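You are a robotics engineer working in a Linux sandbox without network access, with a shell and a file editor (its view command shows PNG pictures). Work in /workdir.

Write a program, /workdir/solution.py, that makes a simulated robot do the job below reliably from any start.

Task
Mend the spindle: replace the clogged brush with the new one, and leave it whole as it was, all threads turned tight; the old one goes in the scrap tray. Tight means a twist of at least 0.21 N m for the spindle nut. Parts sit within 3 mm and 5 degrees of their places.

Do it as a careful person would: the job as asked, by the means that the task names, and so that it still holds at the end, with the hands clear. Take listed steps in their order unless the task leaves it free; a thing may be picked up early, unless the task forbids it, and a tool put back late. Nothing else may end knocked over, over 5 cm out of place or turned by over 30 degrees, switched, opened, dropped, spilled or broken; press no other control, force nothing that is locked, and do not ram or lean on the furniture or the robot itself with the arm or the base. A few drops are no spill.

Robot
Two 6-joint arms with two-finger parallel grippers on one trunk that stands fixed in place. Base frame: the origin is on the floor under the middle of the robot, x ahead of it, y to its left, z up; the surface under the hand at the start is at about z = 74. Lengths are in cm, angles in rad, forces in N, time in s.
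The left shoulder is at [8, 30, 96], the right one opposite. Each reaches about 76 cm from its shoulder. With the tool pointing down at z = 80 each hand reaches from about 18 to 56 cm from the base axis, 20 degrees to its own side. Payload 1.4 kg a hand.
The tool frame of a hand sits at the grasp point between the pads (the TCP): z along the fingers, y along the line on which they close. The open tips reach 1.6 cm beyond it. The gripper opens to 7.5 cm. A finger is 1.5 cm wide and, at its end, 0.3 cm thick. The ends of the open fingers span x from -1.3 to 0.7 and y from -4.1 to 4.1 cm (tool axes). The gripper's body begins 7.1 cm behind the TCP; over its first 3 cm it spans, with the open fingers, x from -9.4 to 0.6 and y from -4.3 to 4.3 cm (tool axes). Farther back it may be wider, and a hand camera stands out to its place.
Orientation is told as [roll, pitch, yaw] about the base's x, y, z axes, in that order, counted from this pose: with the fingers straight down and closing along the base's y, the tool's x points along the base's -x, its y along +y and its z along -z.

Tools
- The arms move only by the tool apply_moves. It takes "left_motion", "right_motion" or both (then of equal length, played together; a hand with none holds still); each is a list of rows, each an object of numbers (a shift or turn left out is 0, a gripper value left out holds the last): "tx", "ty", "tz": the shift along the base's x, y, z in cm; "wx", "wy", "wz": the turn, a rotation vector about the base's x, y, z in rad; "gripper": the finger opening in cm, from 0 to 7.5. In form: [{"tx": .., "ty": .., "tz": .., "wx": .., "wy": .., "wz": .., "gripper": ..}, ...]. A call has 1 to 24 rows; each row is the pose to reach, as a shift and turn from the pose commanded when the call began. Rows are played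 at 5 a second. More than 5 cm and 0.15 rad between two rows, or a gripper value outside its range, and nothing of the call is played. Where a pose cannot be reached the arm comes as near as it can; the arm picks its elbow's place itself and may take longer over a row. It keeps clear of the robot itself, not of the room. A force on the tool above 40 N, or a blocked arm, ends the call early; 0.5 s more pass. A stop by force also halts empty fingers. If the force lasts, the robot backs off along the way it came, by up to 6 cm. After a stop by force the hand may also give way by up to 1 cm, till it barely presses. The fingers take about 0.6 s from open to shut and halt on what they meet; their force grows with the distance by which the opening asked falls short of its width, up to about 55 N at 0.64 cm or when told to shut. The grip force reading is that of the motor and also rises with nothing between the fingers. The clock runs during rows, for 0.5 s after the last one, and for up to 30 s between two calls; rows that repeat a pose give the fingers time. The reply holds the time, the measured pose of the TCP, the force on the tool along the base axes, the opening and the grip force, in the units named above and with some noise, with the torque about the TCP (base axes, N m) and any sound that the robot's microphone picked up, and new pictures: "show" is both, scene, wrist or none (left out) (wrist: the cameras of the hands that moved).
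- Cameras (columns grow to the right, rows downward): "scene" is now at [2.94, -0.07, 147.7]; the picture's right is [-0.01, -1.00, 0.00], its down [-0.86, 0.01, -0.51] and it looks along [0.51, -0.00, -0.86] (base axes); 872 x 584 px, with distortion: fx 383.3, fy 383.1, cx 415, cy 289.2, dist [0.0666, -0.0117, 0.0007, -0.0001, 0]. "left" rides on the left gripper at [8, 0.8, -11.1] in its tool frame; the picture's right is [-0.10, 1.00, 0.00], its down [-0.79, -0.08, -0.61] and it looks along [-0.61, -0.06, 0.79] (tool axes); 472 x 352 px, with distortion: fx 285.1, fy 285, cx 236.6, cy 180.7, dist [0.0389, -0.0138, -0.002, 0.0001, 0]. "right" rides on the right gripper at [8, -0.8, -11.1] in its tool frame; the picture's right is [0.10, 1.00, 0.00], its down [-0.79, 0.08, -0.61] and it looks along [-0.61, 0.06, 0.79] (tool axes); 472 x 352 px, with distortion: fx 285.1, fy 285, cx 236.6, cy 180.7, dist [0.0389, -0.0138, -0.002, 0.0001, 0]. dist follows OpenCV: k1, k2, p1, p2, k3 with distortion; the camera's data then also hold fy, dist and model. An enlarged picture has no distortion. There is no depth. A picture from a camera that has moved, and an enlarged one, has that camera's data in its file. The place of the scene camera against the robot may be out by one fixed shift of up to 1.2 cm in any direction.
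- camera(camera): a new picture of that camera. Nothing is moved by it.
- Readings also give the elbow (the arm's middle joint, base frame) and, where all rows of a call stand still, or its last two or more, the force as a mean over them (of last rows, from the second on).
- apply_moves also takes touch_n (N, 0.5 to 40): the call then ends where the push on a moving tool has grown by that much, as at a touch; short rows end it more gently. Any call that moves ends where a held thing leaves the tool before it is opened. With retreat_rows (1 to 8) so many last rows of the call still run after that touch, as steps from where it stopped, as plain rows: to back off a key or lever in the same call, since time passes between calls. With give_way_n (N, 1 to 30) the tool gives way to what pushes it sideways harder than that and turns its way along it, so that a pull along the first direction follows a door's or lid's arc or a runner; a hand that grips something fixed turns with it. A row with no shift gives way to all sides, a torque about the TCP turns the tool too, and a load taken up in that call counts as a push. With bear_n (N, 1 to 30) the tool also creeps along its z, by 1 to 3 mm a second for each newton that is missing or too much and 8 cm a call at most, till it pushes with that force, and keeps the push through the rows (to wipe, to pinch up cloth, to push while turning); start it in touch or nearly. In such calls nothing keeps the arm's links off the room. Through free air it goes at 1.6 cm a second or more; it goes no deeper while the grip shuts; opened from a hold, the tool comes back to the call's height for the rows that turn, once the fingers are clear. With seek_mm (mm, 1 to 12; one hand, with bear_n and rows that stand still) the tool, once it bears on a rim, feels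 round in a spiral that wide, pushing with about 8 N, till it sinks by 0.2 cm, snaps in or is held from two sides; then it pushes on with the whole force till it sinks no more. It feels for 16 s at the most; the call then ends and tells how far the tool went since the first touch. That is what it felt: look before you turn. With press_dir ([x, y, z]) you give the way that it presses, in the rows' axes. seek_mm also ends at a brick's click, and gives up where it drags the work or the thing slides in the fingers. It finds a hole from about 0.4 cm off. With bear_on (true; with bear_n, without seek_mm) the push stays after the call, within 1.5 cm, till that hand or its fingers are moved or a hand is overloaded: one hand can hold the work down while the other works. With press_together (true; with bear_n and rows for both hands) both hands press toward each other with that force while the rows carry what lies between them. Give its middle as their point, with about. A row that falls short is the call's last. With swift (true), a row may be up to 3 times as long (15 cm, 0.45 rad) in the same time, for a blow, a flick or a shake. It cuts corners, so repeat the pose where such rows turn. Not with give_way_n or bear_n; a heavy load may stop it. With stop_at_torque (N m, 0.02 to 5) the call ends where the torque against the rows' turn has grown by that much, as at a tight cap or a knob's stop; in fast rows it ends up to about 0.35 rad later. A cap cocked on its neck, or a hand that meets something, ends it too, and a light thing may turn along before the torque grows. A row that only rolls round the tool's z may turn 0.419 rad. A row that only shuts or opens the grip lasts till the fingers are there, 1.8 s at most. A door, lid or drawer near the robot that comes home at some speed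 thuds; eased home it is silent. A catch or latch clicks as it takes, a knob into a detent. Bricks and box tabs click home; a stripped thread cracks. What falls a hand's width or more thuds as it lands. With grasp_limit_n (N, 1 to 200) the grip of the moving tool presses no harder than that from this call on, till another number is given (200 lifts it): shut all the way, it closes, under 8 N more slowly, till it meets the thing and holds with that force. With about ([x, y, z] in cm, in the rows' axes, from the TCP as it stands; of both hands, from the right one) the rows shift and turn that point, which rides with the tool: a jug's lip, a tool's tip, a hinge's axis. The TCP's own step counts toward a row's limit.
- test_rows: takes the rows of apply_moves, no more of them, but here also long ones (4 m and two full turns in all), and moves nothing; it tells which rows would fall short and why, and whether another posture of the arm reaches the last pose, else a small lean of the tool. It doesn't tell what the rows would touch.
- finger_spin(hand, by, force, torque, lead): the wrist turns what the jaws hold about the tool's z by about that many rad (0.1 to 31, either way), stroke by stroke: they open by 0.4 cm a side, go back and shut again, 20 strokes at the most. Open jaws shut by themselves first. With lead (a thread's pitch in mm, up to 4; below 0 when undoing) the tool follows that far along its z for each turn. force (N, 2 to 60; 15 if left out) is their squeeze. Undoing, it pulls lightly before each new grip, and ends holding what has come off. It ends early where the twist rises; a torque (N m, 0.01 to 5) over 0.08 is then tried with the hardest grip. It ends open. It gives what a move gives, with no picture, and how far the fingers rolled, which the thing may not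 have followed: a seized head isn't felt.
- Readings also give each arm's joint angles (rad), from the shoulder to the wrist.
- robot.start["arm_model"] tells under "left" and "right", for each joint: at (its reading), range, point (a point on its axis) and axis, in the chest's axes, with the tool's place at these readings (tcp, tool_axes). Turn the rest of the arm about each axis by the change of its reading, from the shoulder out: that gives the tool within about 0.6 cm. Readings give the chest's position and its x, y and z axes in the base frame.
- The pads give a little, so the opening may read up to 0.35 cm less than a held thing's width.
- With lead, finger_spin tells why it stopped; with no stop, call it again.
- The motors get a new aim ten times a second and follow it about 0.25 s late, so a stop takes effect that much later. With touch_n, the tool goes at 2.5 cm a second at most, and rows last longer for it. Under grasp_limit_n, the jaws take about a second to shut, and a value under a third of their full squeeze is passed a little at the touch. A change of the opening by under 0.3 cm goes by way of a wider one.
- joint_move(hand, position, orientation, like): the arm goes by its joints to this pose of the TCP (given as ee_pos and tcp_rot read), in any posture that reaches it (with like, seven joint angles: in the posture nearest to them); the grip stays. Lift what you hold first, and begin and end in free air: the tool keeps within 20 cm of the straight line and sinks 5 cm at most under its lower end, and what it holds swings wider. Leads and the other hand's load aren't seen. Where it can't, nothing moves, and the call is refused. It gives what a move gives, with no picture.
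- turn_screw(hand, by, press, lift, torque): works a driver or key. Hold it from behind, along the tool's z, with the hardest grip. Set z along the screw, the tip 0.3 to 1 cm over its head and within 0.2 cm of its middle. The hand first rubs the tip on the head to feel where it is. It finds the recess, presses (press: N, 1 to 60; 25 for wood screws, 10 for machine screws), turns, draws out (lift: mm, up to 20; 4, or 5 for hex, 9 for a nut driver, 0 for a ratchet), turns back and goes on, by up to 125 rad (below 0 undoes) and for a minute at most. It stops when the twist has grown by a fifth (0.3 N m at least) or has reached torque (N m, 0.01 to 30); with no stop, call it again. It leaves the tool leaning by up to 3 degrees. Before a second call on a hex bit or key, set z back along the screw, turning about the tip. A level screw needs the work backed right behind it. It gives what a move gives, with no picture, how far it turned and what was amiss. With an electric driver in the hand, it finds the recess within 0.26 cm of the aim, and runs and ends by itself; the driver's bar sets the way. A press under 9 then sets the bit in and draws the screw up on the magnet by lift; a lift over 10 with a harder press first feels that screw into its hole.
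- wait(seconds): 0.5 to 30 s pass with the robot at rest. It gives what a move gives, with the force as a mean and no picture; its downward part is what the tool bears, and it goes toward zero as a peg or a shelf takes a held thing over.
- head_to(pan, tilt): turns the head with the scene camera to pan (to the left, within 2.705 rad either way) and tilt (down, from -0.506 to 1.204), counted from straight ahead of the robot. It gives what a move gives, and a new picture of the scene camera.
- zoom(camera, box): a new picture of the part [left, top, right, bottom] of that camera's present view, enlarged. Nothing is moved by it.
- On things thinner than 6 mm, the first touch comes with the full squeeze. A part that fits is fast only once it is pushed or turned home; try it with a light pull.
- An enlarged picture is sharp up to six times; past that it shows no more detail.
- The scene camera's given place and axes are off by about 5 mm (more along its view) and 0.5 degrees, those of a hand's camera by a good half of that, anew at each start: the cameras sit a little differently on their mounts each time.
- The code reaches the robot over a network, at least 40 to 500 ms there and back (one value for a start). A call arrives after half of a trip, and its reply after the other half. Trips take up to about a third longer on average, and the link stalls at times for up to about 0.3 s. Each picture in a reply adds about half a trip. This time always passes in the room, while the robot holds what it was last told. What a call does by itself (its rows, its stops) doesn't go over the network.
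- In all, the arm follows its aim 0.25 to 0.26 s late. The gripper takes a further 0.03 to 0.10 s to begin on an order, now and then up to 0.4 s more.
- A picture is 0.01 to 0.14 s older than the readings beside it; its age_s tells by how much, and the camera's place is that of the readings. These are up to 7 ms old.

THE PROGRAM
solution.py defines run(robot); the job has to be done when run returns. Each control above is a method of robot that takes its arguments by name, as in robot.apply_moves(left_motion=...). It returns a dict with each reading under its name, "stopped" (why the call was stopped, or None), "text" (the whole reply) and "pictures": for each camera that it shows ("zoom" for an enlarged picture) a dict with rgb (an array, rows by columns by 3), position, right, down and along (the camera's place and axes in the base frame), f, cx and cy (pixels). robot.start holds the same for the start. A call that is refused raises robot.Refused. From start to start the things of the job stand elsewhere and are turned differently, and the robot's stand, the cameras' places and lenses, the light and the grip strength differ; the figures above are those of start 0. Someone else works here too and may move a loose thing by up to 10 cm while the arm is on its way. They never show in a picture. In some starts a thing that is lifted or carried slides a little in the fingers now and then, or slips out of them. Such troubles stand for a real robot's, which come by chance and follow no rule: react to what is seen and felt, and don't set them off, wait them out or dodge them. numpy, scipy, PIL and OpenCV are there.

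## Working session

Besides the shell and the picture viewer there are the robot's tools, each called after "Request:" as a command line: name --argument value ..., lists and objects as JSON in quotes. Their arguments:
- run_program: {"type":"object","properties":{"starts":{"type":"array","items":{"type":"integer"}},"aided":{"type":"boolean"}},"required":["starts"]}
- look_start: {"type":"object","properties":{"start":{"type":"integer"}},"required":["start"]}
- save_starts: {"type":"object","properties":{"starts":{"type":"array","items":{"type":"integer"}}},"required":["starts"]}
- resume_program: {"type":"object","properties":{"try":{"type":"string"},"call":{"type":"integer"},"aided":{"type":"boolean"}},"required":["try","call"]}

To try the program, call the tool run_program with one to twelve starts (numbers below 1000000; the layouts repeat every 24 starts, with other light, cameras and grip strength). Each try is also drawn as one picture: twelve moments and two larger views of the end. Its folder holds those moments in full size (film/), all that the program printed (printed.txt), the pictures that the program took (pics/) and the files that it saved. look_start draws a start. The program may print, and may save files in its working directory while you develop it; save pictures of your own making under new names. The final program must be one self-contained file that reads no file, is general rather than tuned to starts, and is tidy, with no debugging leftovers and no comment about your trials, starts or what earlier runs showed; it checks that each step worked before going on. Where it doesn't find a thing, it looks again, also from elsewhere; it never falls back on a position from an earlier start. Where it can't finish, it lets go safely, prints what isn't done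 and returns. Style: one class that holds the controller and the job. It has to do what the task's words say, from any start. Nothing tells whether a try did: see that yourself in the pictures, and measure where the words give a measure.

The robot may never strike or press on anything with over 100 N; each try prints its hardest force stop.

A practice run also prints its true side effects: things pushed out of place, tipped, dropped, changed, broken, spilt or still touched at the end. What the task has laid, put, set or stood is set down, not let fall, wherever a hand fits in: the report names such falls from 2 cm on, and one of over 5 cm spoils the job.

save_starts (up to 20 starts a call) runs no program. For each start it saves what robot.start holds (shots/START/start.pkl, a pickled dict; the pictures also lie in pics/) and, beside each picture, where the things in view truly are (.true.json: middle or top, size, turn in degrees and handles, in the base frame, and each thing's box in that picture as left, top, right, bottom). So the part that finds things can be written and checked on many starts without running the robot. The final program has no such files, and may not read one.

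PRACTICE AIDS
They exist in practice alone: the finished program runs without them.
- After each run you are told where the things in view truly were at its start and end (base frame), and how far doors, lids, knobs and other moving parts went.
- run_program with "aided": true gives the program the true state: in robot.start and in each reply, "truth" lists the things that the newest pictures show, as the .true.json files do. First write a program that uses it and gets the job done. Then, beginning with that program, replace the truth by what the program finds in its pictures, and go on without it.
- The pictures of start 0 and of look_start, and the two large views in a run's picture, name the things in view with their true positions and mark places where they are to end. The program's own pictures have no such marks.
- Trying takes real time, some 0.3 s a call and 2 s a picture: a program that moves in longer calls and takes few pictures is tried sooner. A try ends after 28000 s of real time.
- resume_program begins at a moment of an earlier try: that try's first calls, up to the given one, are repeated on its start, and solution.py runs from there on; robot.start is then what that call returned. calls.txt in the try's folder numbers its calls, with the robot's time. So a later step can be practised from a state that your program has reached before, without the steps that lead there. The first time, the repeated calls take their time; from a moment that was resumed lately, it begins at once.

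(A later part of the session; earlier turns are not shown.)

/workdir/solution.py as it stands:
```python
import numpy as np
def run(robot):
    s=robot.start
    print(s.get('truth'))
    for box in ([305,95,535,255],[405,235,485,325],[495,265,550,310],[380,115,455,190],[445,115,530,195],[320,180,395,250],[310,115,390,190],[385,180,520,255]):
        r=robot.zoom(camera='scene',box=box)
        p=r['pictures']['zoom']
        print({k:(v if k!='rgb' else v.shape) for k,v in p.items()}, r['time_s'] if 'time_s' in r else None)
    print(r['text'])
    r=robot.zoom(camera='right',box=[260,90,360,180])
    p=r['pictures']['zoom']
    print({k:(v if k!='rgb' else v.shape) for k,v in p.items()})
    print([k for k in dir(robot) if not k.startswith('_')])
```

```bash
cd /workdir; ls runs/003_start0 runs/003_start0/pics; cat runs/003_start0/calls.txt; python3 -c "
import cv2,glob,numpy as np
f=sorted(glob.glob('runs/003_start0/pics/*zoom*.png'))
print(f)
ims=[cv2.imread(x) for x in f[:4]]
cv2.imwrite('view/a.png',np.vstack([np.hstack(ims[:2]),np.hstack(ims[2:4])]))
"
```

```text
runs/003_start0:
calls.txt
film
film.png
pics
printed.txt
solution.py

runs/003_start0/pics:
000_left.json
000_left.png
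000_right.json
000_right.png
000_scene.json
000_scene.png
001_zoom.json
001_zoom.png
002_zoom.json
002_zoom.png
003_zoom.json
003_zoom.png
004_zoom.json
004_zoom.png
005_zoom.json
005_zoom.png
006_zoom.json
006_zoom.png
007_zoom.json
007_zoom.png
008_zoom.json
008_zoom.png
009_zoom.json
009_zoom.png
1 0.1 s zoom
2 0.3 s zoom
3 0.6 s zoom
4 0.8 s zoom
5 1.1 s zoom
6 1.3 s zoom
7 1.6 s zoom
8 1.8 s zoom
9 2.0 s zoom
['runs/003_start0/pics/001_zoom.png', 'runs/003_start0/pics/002_zoom.png', 'runs/003_start0/pics/003_zoom.png', 'runs/003_start0/pics/004_zoom.png', 'runs/003_start0/pics/005_zoom.png', 'runs/003_start0/pics/006_zoom.png', 'runs/003_start0/pics/007_zoom.png', 'runs/003_start0/pics/008_zoom.png', 'runs/003_start0/pics/009_zoom.png']
```

View /workdir/view/a.png

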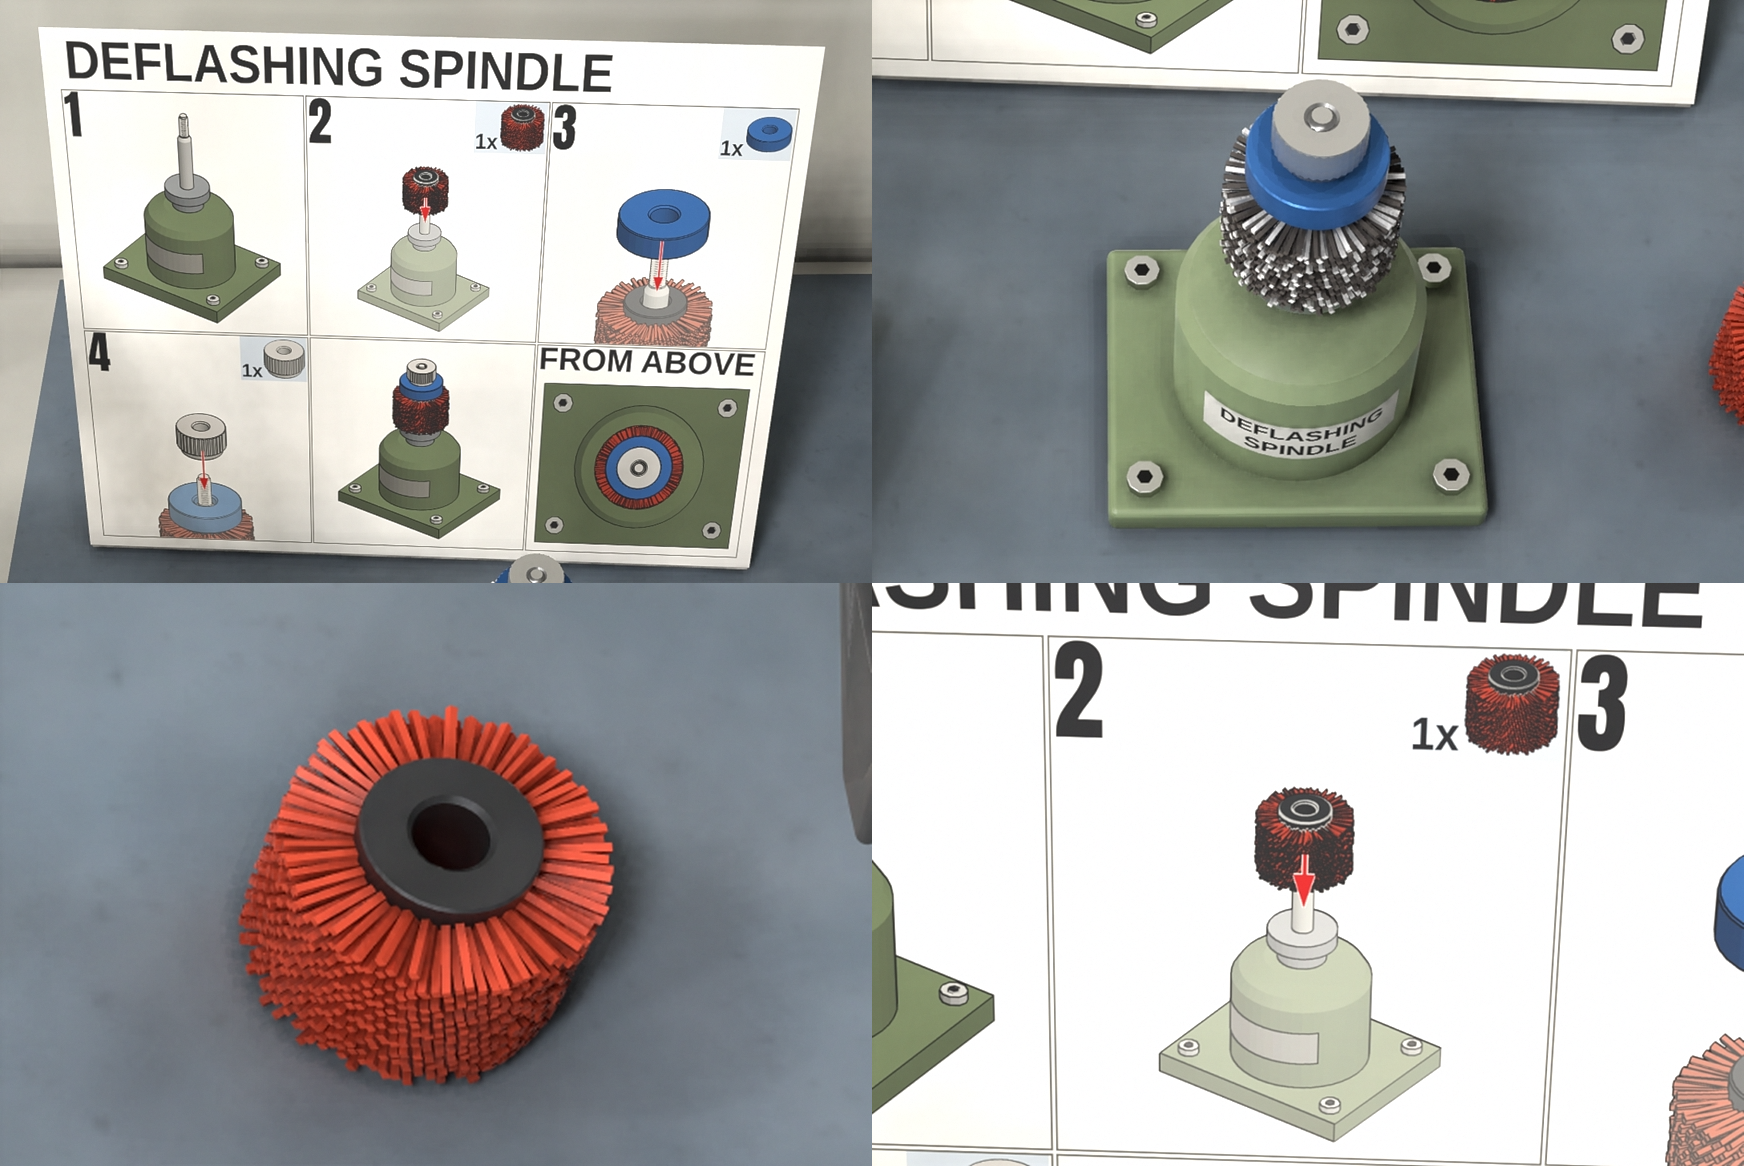

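```bash
cd /workdir; mkdir -p dev; cat > dev/kin.py <<'EOF'
import numpy as np, pickle
from scipy.spatial.transform import Rotation as Rot
R0=np.diag([-1.,1,-1])
def rpy(r): return Rot.from_euler('xyz',r).as_matrix()@R0
def rv(v): return Rot.from_rotvec(v).as_matrix()
def logm(R): return Rot.from_matrix(R).as_rotvec()
class Arm:
    def __init__(s,m,chest):
        idx=[0,1,3,4,5,6]
        s.idx=idx
        s.at=np.array(m['at'])[idx]; s.rng=np.array(m['range'])[idx]
        s.pt=np.array(m['point'])[idx]+chest; s.ax=np.array(m['axis'])[idx]; s.ax/=np.linalg.norm(s.ax,axis=1)[:,None]
        s.p=np.array(m['tcp'])+chest; s.R=Rot.from_matrix(np.array(m['tool_axes']).T).as_matrix()
    def fk(s,q,jac=False):
        R=np.eye(3); t=np.zeros(3); P=[];A=[]
        for i in range(6):
            P.append(R@s.pt[i]+t); A.append(R@s.ax[i])
            Ri=rv(s.ax[i]*(q[i]-s.at[i]))
            t=t+R@(s.pt[i]-Ri@s.pt[i]); R=R@Ri
        p=R@s.p+t; Rt=R@s.R
        if not jac: return p,Rt
        P=np.array(P);A=np.array(A)
        return p,Rt,np.vstack([np.cross(A,p-P).T,A.T])
    def ik(s,p,R,q=None):
        q=s.at.copy() if q is None else q.copy()
        W=np.array([1,1,1,20,20,20.])
        for it in range(80):
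            pp,RR,J=s.fk(q,True)
            e=np.r_[p-pp,logm(R@RR.T)]*W
            if np.linalg.norm(e)<1e-3: break
            J=J*W[:,None]
            dq=np.linalg.solve(J.T@J+0.5*np.eye(6),J.T@e)
            dq*=min(1,0.3/np.abs(dq).max())
            q=np.clip(q+dq,s.rng[:,0],s.rng[:,1])
        return q,np.linalg.norm(e)
if __name__=='__main__':
    st=pickle.load(open('shots/0/start.pkl','rb'))
    np.set_printoptions(precision=2,suppress=True,linewidth=200)
    for h,xy in (('right',(44.3,-6)),('right',(44.3,-1)),('left',(49.3,9)),('left',(39.3,4))):
        A=Arm(st['arm_model'][h],np.array(st['chest position']))
        az=np.arctan2(xy[1]-A.pt[0][1],xy[0]-A.pt[0][0])
        for tilt in (0,15,30):
          for z in (89,94):
            out=[]
            for y in range(-120,121,20):
                R=rv([0,0,az+np.radians(y)])@rv([0,-np.radians(tilt),0])@R0
                q,e=A.ik(np.array([*xy,z]),R)
                out.append('%5.2f'%q[2] if e<0.05 else '  -  ')
            print(h,xy,'az%.0f'%np.degrees(az),'tilt',tilt,'z',z,' '.join(out))
EOF
python3 dev/kin.py
```

```text
right (44.3, -6) az32 tilt 0 z 89  1.30  1.19  1.06  0.92  0.79  0.69  0.65  0.69  0.79  0.92  1.06  1.19  1.30
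right (44.3, -6) az32 tilt 0 z 94  1.12  0.99  0.83   -     -     -     -     -     -     -    0.83  0.99  1.12
right (44.3, -6) az32 tilt 15 z 89   -    1.09  1.15  1.21  1.25  1.28  1.29  1.28  1.25  1.21  1.15  1.09   -  
right (44.3, -6) az32 tilt 15 z 94   -    0.87  0.95  1.01  1.06  1.09  1.10  1.09  1.06  1.01  0.95  0.87   -  
right (44.3, -6) az32 tilt 30 z 89   -    0.95  1.22  1.43  1.58  1.67  1.70  1.67  1.58  1.43  1.22  0.95   -  
right (44.3, -6) az32 tilt 30 z 94   -     -    1.03  1.26  1.43  1.53  1.56  1.53  1.43  1.26  1.02   -     -  
right (44.3, -1) az37 tilt 0 z 89  1.08  0.93  0.74   -     -     -     -     -     -     -    0.74  0.93  1.08
right (44.3, -1) az37 tilt 0 z 94  0.85   -     -     -     -     -     -     -     -     -     -     -    0.85
right (44.3, -1) az37 tilt 15 z 89   -    0.80  0.88  0.96  1.01  1.05  1.06  1.05  1.01  0.96  0.88  0.80   -  
right (44.3, -1) az37 tilt 15 z 94   -     -     -    0.68  0.76  0.81  0.83  0.81  0.76  0.68   -     -     -  
right (44.3, -1) az37 tilt 30 z 89   -     -    0.97  1.23  1.41  1.51  1.54  1.51  1.41  1.23  0.97   -     -  
right (44.3, -1) az37 tilt 30 z 94   -     -    0.71  1.05  1.25  1.36  1.39  1.36  1.25  1.05  0.71   -     -  
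left (49.3, 9) az-26 tilt 0 z 89  1.07  0.92  0.73   -     -     -     -     -     -     -    0.73  0.92  1.07
left (49.3, 9) az-26 tilt 0 z 94  0.84   -     -     -     -     -     -     -     -     -     -     -    0.85
left (49.3, 9) az-26 tilt 15 z 89   -    0.79  0.87  0.95  1.00  1.04  1.05  1.04  1.01  0.95  0.88  0.79   -  
left (49.3, 9) az-26 tilt 15 z 94   -     -     -    0.67  0.75  0.80  0.82  0.80  0.75  0.67   -     -     -  
left (49.3, 9) az-26 tilt 30 z 89   -     -    0.96  1.22  1.40  1.50  1.54  1.50  1.40  1.23  0.96   -     -  
left (49.3, 9) az-26 tilt 30 z 94   -     -    0.70  1.04  1.24  1.35  1.39  1.35  1.24  1.04  0.70   -     -  
left (39.3, 4) az-38 tilt 0 z 89  1.49  1.40  1.29  1.19  1.10  1.04  1.02  1.04  1.10  1.19  1.30  1.40  1.49
left (39.3, 4) az-38 tilt 0 z 94  1.33  1.23  1.12  1.00  0.89  0.81  0.77  0.81  0.89  1.00  1.12  1.23  1.33
left (39.3, 4) az-38 tilt 15 z 89   -    1.32  1.37  1.41  1.45  1.47  1.48  1.47  1.45  1.41  1.37  1.32   -  
left (39.3, 4) az-38 tilt 15 z 94   -    1.14  1.19  1.24  1.28  1.31  1.32  1.31  1.28  1.24  1.20  1.14   -  
left (39.3, 4) az-38 tilt 30 z 89   -    1.21  1.42  1.60  1.74  1.82  1.85  1.82  1.74  1.60  1.42  1.21   -  
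left (39.3, 4) az-38 tilt 30 z 94   -     -    1.25  1.45  1.59  1.68  1.71  1.68  1.59  1.45  1.25   -     -  
```

```bash
cd /workdir
cat > dev/base.py <<'EOF'
import numpy as np, pickle, cv2
from scipy.spatial.transform import Rotation as Rot
R0=np.diag([-1.,1,-1])
def rpy(r): return Rot.from_euler('xyz',r).as_matrix()@R0
def rv(v): return Rot.from_rotvec(v).as_matrix()
def logm(R): return Rot.from_matrix(R).as_rotvec()
def ori(az,tilt): return rv([0,0,np.radians(az)])@rv([0,-np.radians(tilt),0])@R0
np.set_printoptions(precision=3,suppress=True,linewidth=200)
class Dev:
    def __init__(s,robot):
        s.r=robot; s.last=dict(robot.start); s.log=[]; s.npic=0
        s.cmd={h:s.pose(h) for h in ('left','right')}
    def pose(s,h): return np.array(s.last[h+'_ee_pos']),rpy(s.last[h+'_tcp_rot'])
    def call(s,name,**kw):
        r=getattr(s.r,name)(**kw)
        s.last.update(r)
        e={k:v for k,v in s.last.items() if k not in('pictures','arm_model')}
        e['call']=name; e['kw']=kw; e['cmd']=dict(s.cmd)
        e['pics']={c:dict(p) for c,p in (r.get('pictures') or {}).items()}
        s.log.append(e)
        return r
    def save(s): pickle.dump(s.log,open('log.pkl','wb'))
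    def move(s,h,dp=(0,0,0),dw=(0,0,0),grip=None,step=2.5,wstep=0.12,hold=0,**kw):
        dp=np.array(dp,float);dw=np.array(dw,float)
        n=max(1,int(np.ceil(max(np.linalg.norm(dp)/step,np.linalg.norm(dw)/wstep))))
        parts=int(np.ceil((n+hold)/24)); n=int(np.ceil(n/parts))
        for k in range(parts):
            rows=[]
            for i in list(range(1,n+1))+[n]*(hold if k==parts-1 else 0):
                f=i/n/parts
                row=dict(zip(('tx','ty','tz','wx','wy','wz'),map(float,np.r_[dp*f,dw*f])))
                if grip is not None: row['gripper']=grip
                rows.append(row)
            p,R=s.cmd[h]; s.cmd[h]=(p+dp/parts,rv(dw/parts)@R)
            r=s.call('apply_moves',**{h+'_motion':rows},**kw)
            if r['stopped']: print('STOP',r['stopped']); break
        return r
    def goto(s,h,p,R,n=2,tol=0.05,**kw):
        p=np.array(p,float)
        for i in range(n):
            pp,RR=s.pose(h) if i else s.cmd[h]
            dp=p-pp; dw=logm(R@RR.T)
            if i and np.linalg.norm(dp)<tol and np.linalg.norm(dw)<0.005: break
            r=s.move(h,dp,dw,**kw)
            pp,RR=s.pose(h)
            print('  goto',i,'err',pp-p,np.degrees(logm(RR@R.T)),'F',s.last[h+'_contact_force'],s.last[h+'_wrist_torque'])
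        return r
    def show(s,h,tag=''):
        L=s.last; print(tag,'t',L['time_s'],L[h+'_ee_pos'],L[h+'_tcp_rot'],'F',L[h+'_contact_force'],'T',L[h+'_wrist_torque'],'w',L[h+'_grip_width'],L[h+'_grip_force'],L['stopped'])
    def truth(s,name):
        t=s.last.get('truth'); t=t['things'] if isinstance(t,dict) else t
        for x in t:
            if x['name']==name: return x
EOF
cat > dev/e1.py <<'EOF'
def run(robot):
    d=Dev(robot); h='right'
    S=np.array([44.3,-6,0])
    d.goto(h,[36,-25,97],ori(10,20),n=1)
    for p,az,t in (([36,-12,95],32,10),([38,-10,96],32,0),([44.3,-6,94],32,15),([44.3,-6,94],32,28),([44.3,-6,93],90,12),([44.3,-6,93],32,12),([44.3,-6,93],-30,12),([44.3,-6,93],32,12),([38,-10,96],32,0)):
        d.goto(h,p,ori(az,t),n=3)
        d.call('zoom',camera=h,box=[0,0,472,352])
        d.call('zoom',camera='scene',box=[340,150,560,330])
    print(d.last['text'])
    d.save()
EOF
cat dev/base.py dev/e1.py > solution.py
```

```text
(no output)
```

Request:
run_program --starts '[0]'

```text
start 0: the program ran to its end; ended at 39 s after 46 calls; force stops 0; side effects: none; picture: runs/004_start0/film.png
truly, at the start (base frame, cm): new brush middle [44.6, -22.9, 76.0], turned 61.0 degrees; clamp flange middle [44.3, -6.0, 87.7], turned -90.0 degrees; spindle nut middle [44.3, -6.0, 89.1], turned -90.0 degrees; clogged brush middle [44.3, -6.0, 85.2], turned -90.0 degrees; scrap top [42.8, 16.6, 74.4], turned -110.0 degrees; scrap tray middle [42.8, 16.6, 75.6], turned -110.0 degrees; brass thumb nut middle [38.5, 46.5, 74.8], turned -90.0 degrees; brass thumb nut middle [45.1, 46.5, 74.8], turned -90.0 degrees; finger pad middle [30.8, 48.4, 75.5], turned -90.0 degrees; leaflet middle [66.6, -0.6, 87.3], turned -93.0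 degrees
truly, at the end (base frame, cm): new brush middle [44.6, -22.9, 76.0], turned 61.0 degrees; clamp flange middle [44.3, -6.0, 87.7], turned -90.0 degrees; spindle nut middle [44.3, -6.0, 89.1], turned -90.0 degrees; clogged brush middle [44.3, -6.0, 85.2], turned -90.0 degrees; scrap top [42.8, 16.6, 74.4], turned -110.0 degrees; scrap tray middle [42.8, 16.6, 75.6], turned -110.0 degrees; brass thumb nut middle [38.5, 46.5, 74.8], turned -90.0 degrees; brass thumb nut middle [45.1, 46.5, 74.8], turned -90.0 degrees; finger pad middle [30.8, 48.4, 75.5], turned -90.0 degrees; leaflet middle [66.6, -0.6, 87.3], turned -93.0 degrees
1 ] [ 0.045 -0.071  0.2  ] F [-1.6, -0.5, 0.5] [-0.02, -0.02, -0.02]
  goto 2 err [ 0.04 -0.01  0.12] [ 0.166 -0.265  0.2  ] F [-0.1, -0.8, 0.4] [0.01, 0.0, 0.02]
  goto 0 err [-0.02 -0.2   0.12] [ 0.055 -0.304  0.2  ] F [-6.9, -4.3, -2.9] [0.02, -0.07, 0.03]
  goto 1 err [ 0.11  0.04 -0.06] [ 0.097  0.061 -0.201] F [-1.9, -1.7, -2.2] [0.01, -0.04, 0.04]
  goto 2 err [ 0.08  0.01 -0.02] [ 0.097  0.061 -0.201] F [-1.1, -1.0, -0.5] [0.01, -0.05, 0.03]
  goto 0 err [-0.03  0.01  0.24] [ 0.053  0.02  -0.014] F [1.5, 0.9, 1.4] [-0.06, 0.09, -0.04]
  goto 1 err [0.05 0.08 0.  ] [ 0.158 -0.253 -0.086] F [3.8, 1.6, 3.1] [-0.03, 0.07, 0.03]
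  goto 2 err [ 0.   -0.12 -0.26] [-0.146  0.233  0.086] F [-8.5, -5.0, -1.8] [0.05, -0.02, -0.08]
  goto 0 err [ 0.19  0.1  -0.16] [ 0.009 -0.015  0.086] F [7.5, 3.5, 1.1] [-0.05, 0.02, 0.15]
  goto 1 err [ 0.07 -0.04  0.04] [ 0.1   -0.161 -0.029] F [2.1, 0.4, -0.3] [0.0, -0.05, -0.02]
  goto 2 err [-0.16 -0.11 -0.06] [-0.112  0.179  0.086] F [2.9, 1.8, -0.1] [0.02, -0.01, 0.01]
  goto 0 err [-0.01 -0.19  0.12] [ 0.089 -0.28  -0.392] F [-3.0, -2.2, -0.9] [0.03, 0.04, -0.07]
  goto 1 err [0.11 0.07 0.04] [ 0.204 -0.    -0.275] F [-3.2, -2.2, -0.9] [0.05, -0.02, -0.03]
  goto 2 err [0.06 0.09 0.01] [-0.083  0.224  0.346] F [-0.1, -1.1, 0.4] [-0.01, 0.0, -0.06]
  goto 0 err [-0.09  0.08 -0.31] [-0.308  0.174  0.394] F [-4.7, -3.4, -1.6] [0.01, -0.01, 0.07]
  goto 1 err [-0.04 -0.01 -0.16] [-0.044  0.07   0.315] F [0.7, 0.9, -0.3] [0.01, -0.01, 0.03]
  goto 2 err [ 0.   -0.02 -0.09] [ 0.082  0.08  -0.406] F [-0.8, -0.1, -1.7] [-0.02, -0.06, 0.03]
  goto 0 err [-0.11  0.18  0.11] [ 0.044 -0.261  0.414] F [-7.1, -4.9, -2.9] [0.09, -0.03, 0.09]
  goto 1 err [0.01 0.09 0.1 ] [ 0.13  -0.112  0.127] F [5.0, 3.0, 2.5] [0.04, 0.07, 0.09]
  goto 2 err [ 0.08 -0.12  0.05] [ 0.032 -0.056 -0.298] F [3.0, 1.9, 1.7] [-0.01, 0.06, 0.03]
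  goto 0 err [-0.03 -0.21 -0.35] [-0.519  0.517 -0.465] F [-5.6, -3.5, -2.3] [-0.01, -0.02, -0.05]
  goto 1 err [-0.01  0.09 -0.09] [-0.048 -0.135  0.062] F [-0.4, -0.7, -1.0] [-0.02, -0.02, -0.02]
  goto 2 err [0.05 0.06 0.02] [ 0.013 -0.232  0.176] F [-0.2, -0.2, -0.7] [0.0, 0.01, -0.01]
  goto 0 err [ 0.14  0.08 -0.05] [-0.012  0.128 -0.029] F [7.7, 5.0, 1.7] [-0.03, -0.01, -0.07]
  goto 1 err [-0.08 -0.03 -0.04] [-0.152  0.243  0.028] F [2.6, 1.4, 1.2] [0.01, 0.05, -0.01]
  goto 2 err [-0.04  0.   -0.02] [-0.012  0.128 -0.029] F [1.5, 1.3, 0.2] [-0.02, 0.01, -0.03]
3.26 times; it has an f, cx and cy of its own
```

```bash
cd /workdir; ls runs/004_start0; head -12 runs/004_start0/printed.txt; cat > dev/util.py <<'EOF'
import pickle,cv2,numpy as np,glob,sys
np.set_printoptions(precision=3,suppress=True,linewidth=200)
def load(run):
    d=glob.glob(f'/workdir/runs/{int(run):03d}_*')[0]
    return pickle.load(open(d+'/log.pkl','rb'))
def pics(log,cam=None):
    out=[]
    for i,e in enumerate(log):
        for c,p in e['pics'].items():
            name=e['kw'].get('camera',c)
            if cam is None or name==cam or (cam=='hand' and name!='scene'): out.append((i,e,p))
    return out
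def montage(ims,cols,path,scale=1,labels=None):
    h=max(i.shape[0] for i in ims); w=max(i.shape[1] for i in ims)
    rows=(len(ims)+cols-1)//cols
    M=np.zeros((rows*h,cols*w,3),np.uint8)
    for k,i in enumerate(ims):
        i=np.ascontiguousarray(i).copy()
        cv2.putText(i,str(labels[k] if labels else k),(4,18),0,0.6,(255,255,0),2)
        M[k//cols*h:k//cols*h+i.shape[0],k%cols*w:k%cols*w+i.shape[1]]=i
    if scale!=1: M=cv2.resize(M,None,fx=scale,fy=scale,interpolation=cv2.INTER_AREA)
    cv2.imwrite(path,M[:,:,::-1])
EOF
python3 -c "
import sys; sys.path.insert(0,'dev')
from util import *
L=load(4)
P=pics(L,'right'); montage([p['rgb'] for i,e,p in P],3,'view/a.png'); print([(p['f'],p['cx'],p['cy'],p['rgb'].shape) for i,e,p in P][:1])
P=pics(L,'scene'); montage([p['rgb'] for i,e,p in P],3,'view/b.png',0.55)
"
```

```text
calls.txt
film
film.png
log.pkl
pics
printed.txt
solution.py
  goto 0 err [ 0.09 -0.1   0.18] [ 0.231 -0.072 -0.124] F [1.6, -0.6, -0.9] [0.05, -0.03, 0.06]
  goto 0 err [ 0.02 -0.1   0.09] [ 0.14  -0.012 -0.582] F [-1.8, -2.0, 0.5] [-0.04, 0.0, -0.02]
  goto 1 err [ 0.02 -0.07  0.1 ] [ 0.045 -0.071  0.2  ] F [-1.6, -0.5, 0.5] [-0.02, -0.02, -0.02]
  goto 2 err [ 0.04 -0.01  0.12] [ 0.166 -0.265  0.2  ] F [-0.1, -0.8, 0.4] [0.01, 0.0, 0.02]
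  goto 0 err [-0.02 -0.2   0.12] [ 0.055 -0.304  0.2  ] F [-6.9, -4.3, -2.9] [0.02, -0.07, 0.03]
  goto 1 err [ 0.11  0.04 -0.06] [ 0.097  0.061 -0.201] F [-1.9, -1.7, -2.2] [0.01, -0.04, 0.04]
  goto 2 err [ 0.08  0.01 -0.02] [ 0.097  0.061 -0.201] F [-1.1, -1.0, -0.5] [0.01, -0.05, 0.03]
  goto 0 err [-0.03  0.01  0.24] [ 0.053  0.02  -0.014] F [1.5, 0.9, 1.4] [-0.06, 0.09, -0.04]
  goto 1 err [0.05 0.08 0.  ] [ 0.158 -0.253 -0.086] F [3.8, 1.6, 3.1] [-0.03, 0.07, 0.03]
  goto 2 err [ 0.   -0.12 -0.26] [-0.146  0.233  0.086] F [-8.5, -5.0, -1.8] [0.05, -0.02, -0.08]
  goto 0 err [ 0.19  0.1  -0.16] [ 0.009 -0.015  0.086] F [7.5, 3.5, 1.1] [-0.05, 0.02, 0.15]
  goto 1 err [ 0.07 -0.04  0.04] [ 0.1   -0.161 -0.029] F [2.1, 0.4, -0.3] [0.0, -0.05, -0.02]
[(287.9, 236.5, 179.1, (351, 472, 3))]
```

View /workdir/view/a.png

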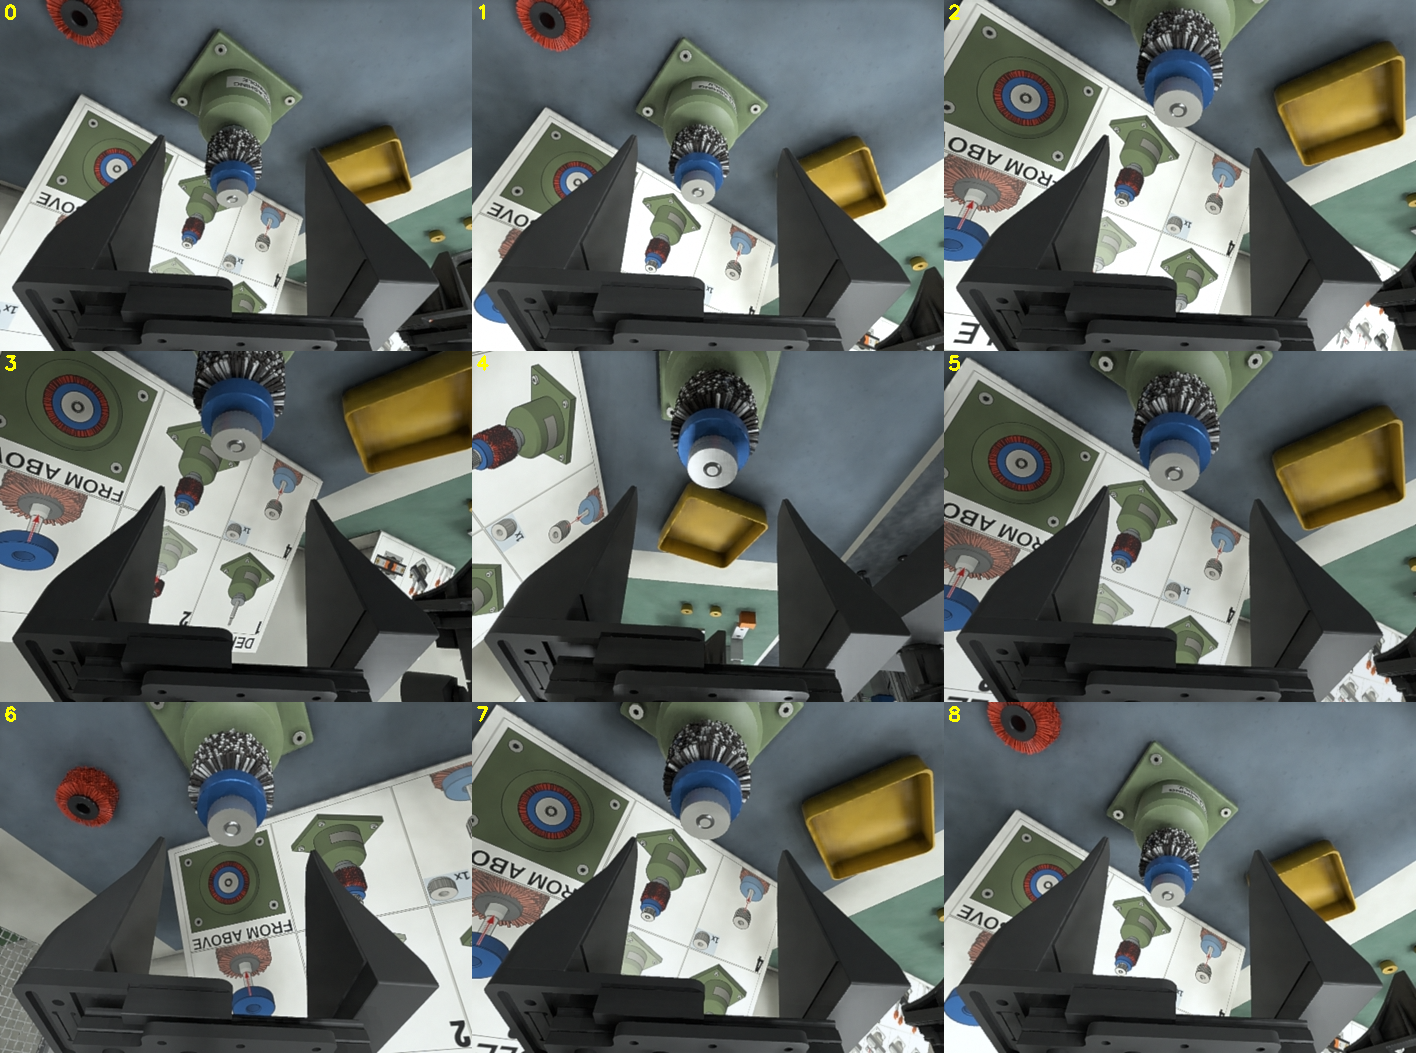

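View /workdir/view/b.png

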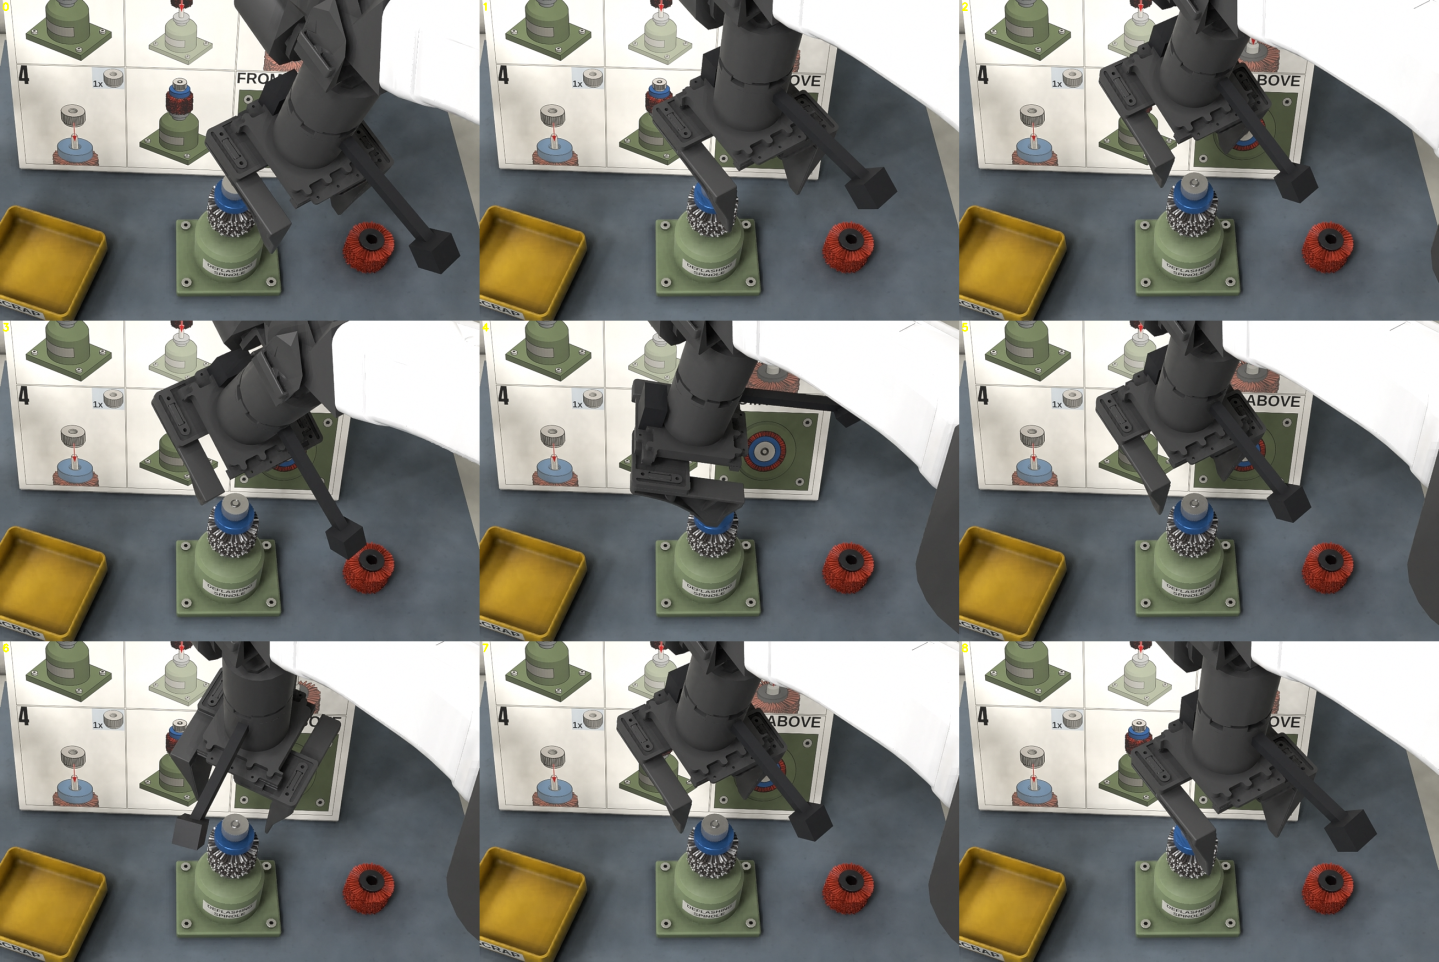

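```bash
cd /workdir; cat >> dev/util.py <<'EOF'
import json
def jpic(path):
    p=json.load(open(path.replace('.png','.json'))); p={k:(np.array(v) if isinstance(v,list) else v) for k,v in p.items()}
    p['rgb']=cv2.imread(path)[:,:,::-1].copy(); return p
def camR(p):
    M=np.array([p['right'],p['down'],p['along']]).T
    u,s,v=np.linalg.svd(M); return u@v
def ray(p,u,v): return camR(p)@np.array([(u-p['cx'])/p['f'],(v-p['cy'])/p['f'],1])
def onz(p,u,v,z):
    d=ray(p,u,v); return p['position']+d*(z-p['position'][2])/d[2]
def proj(p,X):
    c=(np.asarray(X)-p['position'])@camR(p); return c[...,:2]/c[...,2:]*p['f']+[p['cx'],p['cy']]
EOF
python3 -c "
import sys; sys.path.insert(0,'dev')
from util import *
p=jpic('runs/003_start0/pics/002_zoom.png')
for u,v in ((270,269),(562,266),(272,477),(579,475)): print(onz(p,u,v,75.4))
print('nut',onz(p,449,114,89.9))
for u,v in ((236,251),(600,248),(236,512),(616,510)): print(onz(p,u,v,75))
for u,v in ((238,527),(612,524)): print(onz(p,u,v,74))
L=load(4)
for i,e,p in pics(L,'right'):
    print(p['position'],proj(p,[44.3,-6,89.9]),proj(p,[44.3-4.7,-6-4.7,75.4]),proj(p,[44.3-4.7,-6+4.7,75.4]),proj(p,[44.3+4.7,-6-4.7,75.4]))
"
```

```text
[49.149 -1.483 75.4  ]
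[ 49.175 -11.566  75.4  ]
[41.047 -1.424 75.4  ]
[ 41.024 -11.511  75.4  ]
nut [45.102 -6.412 89.9  ]
[50.16  -0.318 75.   ]
[ 50.162 -13.011  75.   ]
[39.975 -0.232 75.   ]
[ 39.928 -12.684  75.   ]
[39.928 -0.296 74.   ]
[ 39.919 -12.681  74.   ]
[ 28.27 -17.86 104.65] [234.579 206.738] [229.339  53.896] [293.74  103.243] [183.269 113.998]
[ 31.83 -14.8  107.09] [228.903 198.168] [222.465  59.828] [287.362 110.595] [177.16  124.053]
[ 35.89 -12.32 102.5 ] [240.376 114.971] [ 232.546 -100.614] [322.39   -5.636] [169.21   14.495]
[ 34.28 -13.25 100.09] [240.635 101.819] [ 236.22  -194.291] [341.444 -65.635] [163.682 -42.09 ]
[ 45.39 -15.98 102.27] [241.627 125.713] [311.459 -39.955] [283.476  74.207] [186.615 -56.498]
[ 36.26 -11.96 102.16] [239.069 125.736] [229.692 -84.168] [320.13    7.146] [167.624  28.343]
[ 35.36  -1.62 102.26] [236.556 123.496] [162.853 -14.612] [273.397 -79.007] [216.964  81.471]
[ 36.31 -11.97 102.24] [238.868 123.151] [230.981 -87.192] [320.597   5.707] [167.753  25.401]
[ 31.76 -14.86 107.11] [228.423 199.145] [222.303  60.986] [286.904 111.704] [176.918 124.813]
```

```bash
cd /workdir; cat >> dev/base.py <<'EOF'
def camR(p):
    M=np.array([p['right'],p['down'],p['along']]).T
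    u,s,v=np.linalg.svd(M); return u@v
def proj(p,X):
    c=(np.asarray(X)-p['position'])@camR(p); return c[...,:2]/c[...,2:]*p['f']+[p['cx'],p['cy']]
CAMOFF={'right':([8,-0.8,-11.1],[[0.10,1,0],[-0.79,0.08,-0.61],[-0.61,0.06,0.79]]),'left':([8,0.8,-11.1],[[-0.10,1,0],[-0.79,-0.08,-0.61],[-0.61,-0.06,0.79]])}
def zoom_at(d,cam,X,k):
    if cam=='scene':
        p=d.r.start['pictures']['scene']; W,H=872,584
    else:
        P,R=d.pose(cam); o,A=CAMOFF[cam]; A=np.array(A)@R.T
        p=dict(position=P+R@np.array(o),right=A[0],down=A[1],along=A[2],f=285.1,cx=236.6,cy=180.7); W,H=472,352
    u,v=proj(p,X); w,h=W/k/2,H/k/2
    u=np.clip(u,w,W-w); v=np.clip(v,h,H-h)
    return d.call('zoom',camera=cam,box=[int(u-w),int(v-h),int(u+w),int(v+h)])
EOF
cat > dev/e2.py <<'EOF'
def run(robot):
    d=Dev(robot); h='right'
    d.goto(h,[36,-25,97],ori(10,20),n=1)
    d.goto(h,[32,-8,95],ori(15,0),n=2)
    d.goto('left',[30,20,97],ori(-60,20),n=1)
    d.goto('left',[29,4,96],ori(-75,35),n=2)
    P,R=d.pose(h)
    zoom_at(d,'left',P+[0,0,2],2)
    zoom_at(d,'left',P,5)
    d.goto(h,[32,-8,95],ori(35,0),n=2)
    zoom_at(d,'left',P+[0,0,2],2)
    zoom_at(d,'left',P,4)
    d.goto(h,[32,-8,95],ori(105,0),n=2)
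    zoom_at(d,'left',P,2.5)
    d.move(h,grip=0,hold=3); d.show(h)
    zoom_at(d,'left',P,5)
    zoom_at(d,'right',P,4)
    d.move(h,grip=7.5,hold=3); d.show(h)
    d.goto('left',[30,20,97],ori(-60,20),n=1)
    d.goto(h,[36,-12,95],ori(32,10),n=1)
    d.goto(h,[44.3,-6,94],ori(92,12),n=2)
    d.goto(h,[44.3,-6,90.3],ori(92,12),n=2)
    N=np.array([44.3,-6,89])
    zoom_at(d,'right',N,2.2)
    zoom_at(d,'scene',N,6)
    d.goto(h,[44.3,-6,90.3],ori(-28,12),n=2)
    zoom_at(d,'right',N,2.2)
    zoom_at(d,'scene',N,6)
    d.move(h,grip=0,hold=4,grasp_limit_n=40); d.show(h,'grip')
    zoom_at(d,'right',N,2.2)
    zoom_at(d,'scene',N,6)
    for i in range(4):
        d.move(h,dw=[0,0,0.5]); d.show(h,'turn'); 
    zoom_at(d,'right',N,2.2)
    zoom_at(d,'scene',N,6)
    print(d.truth('spindle nut')); print(d.last['text'])
    d.save()
EOF
cat dev/base.py dev/e2.py > solution.py
```

```text
(no output)
```

Request:
run_program --starts '[0]' --aided true

```text
start 0: the program ran to its end; ended at 54 s after 40 calls; force stops 0; side effects: bh nut is still touched; picture: runs/005_start0/film.png
truly, at the start (base frame, cm): new brush middle [44.6, -22.9, 76.0], turned 61.0 degrees; clamp flange middle [44.3, -6.0, 87.7], turned -90.0 degrees; spindle nut middle [44.3, -6.0, 89.1], turned -90.0 degrees; clogged brush middle [44.3, -6.0, 85.2], turned -90.0 degrees; scrap top [42.8, 16.6, 74.4], turned -110.0 degrees; scrap tray middle [42.8, 16.6, 75.6], turned -110.0 degrees; brass thumb nut middle [38.5, 46.5, 74.8], turned -90.0 degrees; brass thumb nut middle [45.1, 46.5, 74.8], turned -90.0 degrees; finger pad middle [30.8, 48.4, 75.5], turned -90.0 degrees; leaflet middle [66.6, -0.6, 87.3], turned -93.0 degrees
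truly, at the end (base frame, cm): new brush middle [44.6, -22.9, 76.0], turned 61.0 degrees; clamp flange middle [44.3, -6.0, 87.7], turned -90.0 degrees; spindle nut middle [44.3, -6.0, 89.1], turned 23.0 degrees; clogged brush middle [44.3, -6.0, 85.2], turned -90.0 degrees; scrap top [42.8, 16.6, 74.4], turned -110.0 degrees; leaflet middle [66.6, -0.6, 87.3], turned -93.0 degrees; scrap tray middle [42.8, 16.6, 75.6], turned -110.0 degrees; finger pad middle [30.8, 48.4, 75.5], turned -90.0 degrees; brass thumb nut middle [38.5, 46.5, 74.8], turned -90.0 degrees; brass thumb nut middle [45.1, 46.5, 74.8], turned -90.0 degrees
11  0.05] [-0.169  0.192 -0.389] F [-6.1, -4.4, -2.1] [-0.02, -0.09, -0.04]
  goto 0 err [0.2  0.01 0.07] [ 0.138 -0.231  0.281] F [4.2, -0.7, 2.0] [0.05, 0.09, 0.07]
  goto 0 err [ 0.01  0.33 -0.04] [ 0.294 -0.018  0.237] F [-2.6, 2.7, -0.8] [0.04, 0.05, -0.05]
  goto 1 err [ 0.04  0.07 -0.06] [ 0.19   0.148 -0.066] F [-0.7, 1.7, -0.5] [0.03, -0.01, -0.03]
  goto 0 err [ 0.   -0.07  0.1 ] [ 0.065 -0.094 -0.393] F [3.8, 2.9, 0.8] [-0.04, 0.03, -0.09]
  goto 1 err [ 0.05 -0.02  0.07] [ 0.131 -0.188 -0.221] F [0.1, 0.3, 0.9] [-0.02, 0.0, -0.04]
  goto 0 err [ 0.21 -0.31 -0.19] [ -0.627  -0.081 -15.275] F [-0.3, -2.2, -0.7] [-0.13, 0.15, -0.18]
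  goto 1 err [ 0.21 -0.31 -0.18] [ -0.513  -0.066 -15.275] F [1.6, 0.3, -0.8] [0.04, 0.17, -0.08]
 t 19.2 [32.23, -8.32, 94.79] [-0.002, 0.009, 1.569] F [2.3, 0.2, 1.3] T [-0.07, -0.03, -0.03] w 0.0 41.7 None
 t 21.7 [32.24, -8.22, 94.78] [-0.002, 0.004, 1.573] F [1.0, -0.3, -0.2] T [0.07, 0.11, -0.06] w 7.5 0.1 None
  goto 0 err [-0.14 -0.11 -0.06] [-0.379  0.091  0.027] F [0.8, -1.3, 0.4] [-0.04, -0.02, 0.07]
  goto 0 err [ 0.13 -0.18 -0.34] [  3.669   3.603 -28.583] F [2.6, 2.1, 0.8] [0.04, 0.06, 0.07]
  goto 0 err [ 0.19 -0.45 -0.14] [ -0.806   5.797 -29.335] F [-9.4, -6.2, -4.1] [0.04, -0.07, 0.03]
  goto 1 err [ 0.05 -0.01 -0.41] [-0.512  0.881 -0.083] F [5.0, 2.8, 1.2] [-0.02, 0.03, -0.03]
  goto 0 err [ 0.07 -0.23  0.07] [ -0.715   6.054 -28.704] F [-5.8, -2.6, -0.4] [0.0, -0.01, 0.04]
  goto 1 err [ 0.22 -0.26 -0.45] [-0.32   0.271 -0.554] F [3.7, 2.0, 0.8] [-0.04, 0.01, -0.05]
  goto 0 err [ 0.15 -0.19 -0.49] [  5.633  -1.955 -28.638] F [-4.3, -2.6, -1.2] [0.04, -0.03, 0.05]
  goto 1 err [ 0.07 -0.09  0.43] [ 0.341 -0.547 -0.699] F [6.3, 3.1, 1.4] [-0.05, 0.0, -0.11]
grip t 45.8 [44.26, -6.29, 90.53] [-0.002, -0.213, -0.494] F [-1.9, -1.9, 0.4] T [0.15, -0.13, 0.04] w 2.72 35.6 None
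turn t 48.0 [44.25, -6.31, 90.52] [0.004, -0.203, -0.005] F [-4.8, -4.9, -0.1] T [0.14, -0.08, -0.02] w 2.72 35.8 None
turn t 49.7 [44.25, -6.35, 90.54] [0.014, -0.206, 0.487] F [2.4, 0.9, 0.8] T [0.03, 0.16, -0.07] w 2.7 35.8 None
turn t 51.3 [44.29, -6.39, 90.51] [0.017, -0.211, 0.988] F [-5.8, -2.4, 0.1] T [0.06, 0.09, -0.06] w 2.7 35.1 None
turn t 53.0 [44.32, -6.39, 90.54] [0.014, -0.216, 1.487] F [-0.5, -1.6, 1.1] T [0.02, 0.3, -0.07] w 2.7 34.9 None
{'name': 'spindle nut', 'centre': [44.3, -6.0, 89.1], 'size': [2.8, 2.8, 1.6], 'yaw': 23.0, 'tilt': 0, 'foot_top_z': [88.3, 89.9]}
6.00 times; it has an f, cx and cy of its own
```

```bash
cd /workdir; python3 -c "
import sys; sys.path.insert(0,'dev')
from util import *
L=load(5)
P=pics(L,'hand'); montage([p['rgb'] for i,e,p in P],4,'view/a.png')
P=pics(L,'scene'); montage([p['rgb'] for i,e,p in P],2,'view/b.png',0.7)
for e in L:
    if e['call']=='apply_moves' and len(e['text'].split('head pan')[1])>40: print(e['text'].split('head pan')[1], e['text'].split('time_s')[0])
print(L[-3]['text'])
"
```

```text
time_s: 53.0
left_ee_pos: [29.88, 19.92, 96.97]
left_tcp_rot: [-0.003, -0.354, -1.045]
left_contact_force: [-0.5, 0.1, -0.6]
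left_wrist_torque: [-0.02, -0.01, 0.0]
left_grip_width: 7.49
left_grip_force: 0.0
left_joint angles: [0.358, -0.173, 0.0, 2.016, 1.023, 1.346, -0.656]
left_elbow: [3.29, 30.93, 122.09]
right_ee_pos: [44.32, -6.39, 90.54]
right_tcp_rot: [0.014, -0.216, 1.487]
right_contact_force: [-0.5, -1.6, 1.1]
right_wrist_torque: [0.02, 0.3, -0.07]
right_grip_width: 2.7
right_grip_force: 34.9
right_joint angles: [0.562, 0.726, 0.0, 1.11, 1.185, 1.389, -0.916]
right_elbow: [22.66, -19.59, 115.67]
right joints allow a turn about the tool's z of: [3.142, -1.047]
chest position: [-0.02, -0.0, 96.01]
chest axes: [[1.0, 0.0, 0.0], [0.0, 1.0, 0.0], [0.0, 0.0, 1.0]]
head pan, tilt: [-0.01, 1.035]
```

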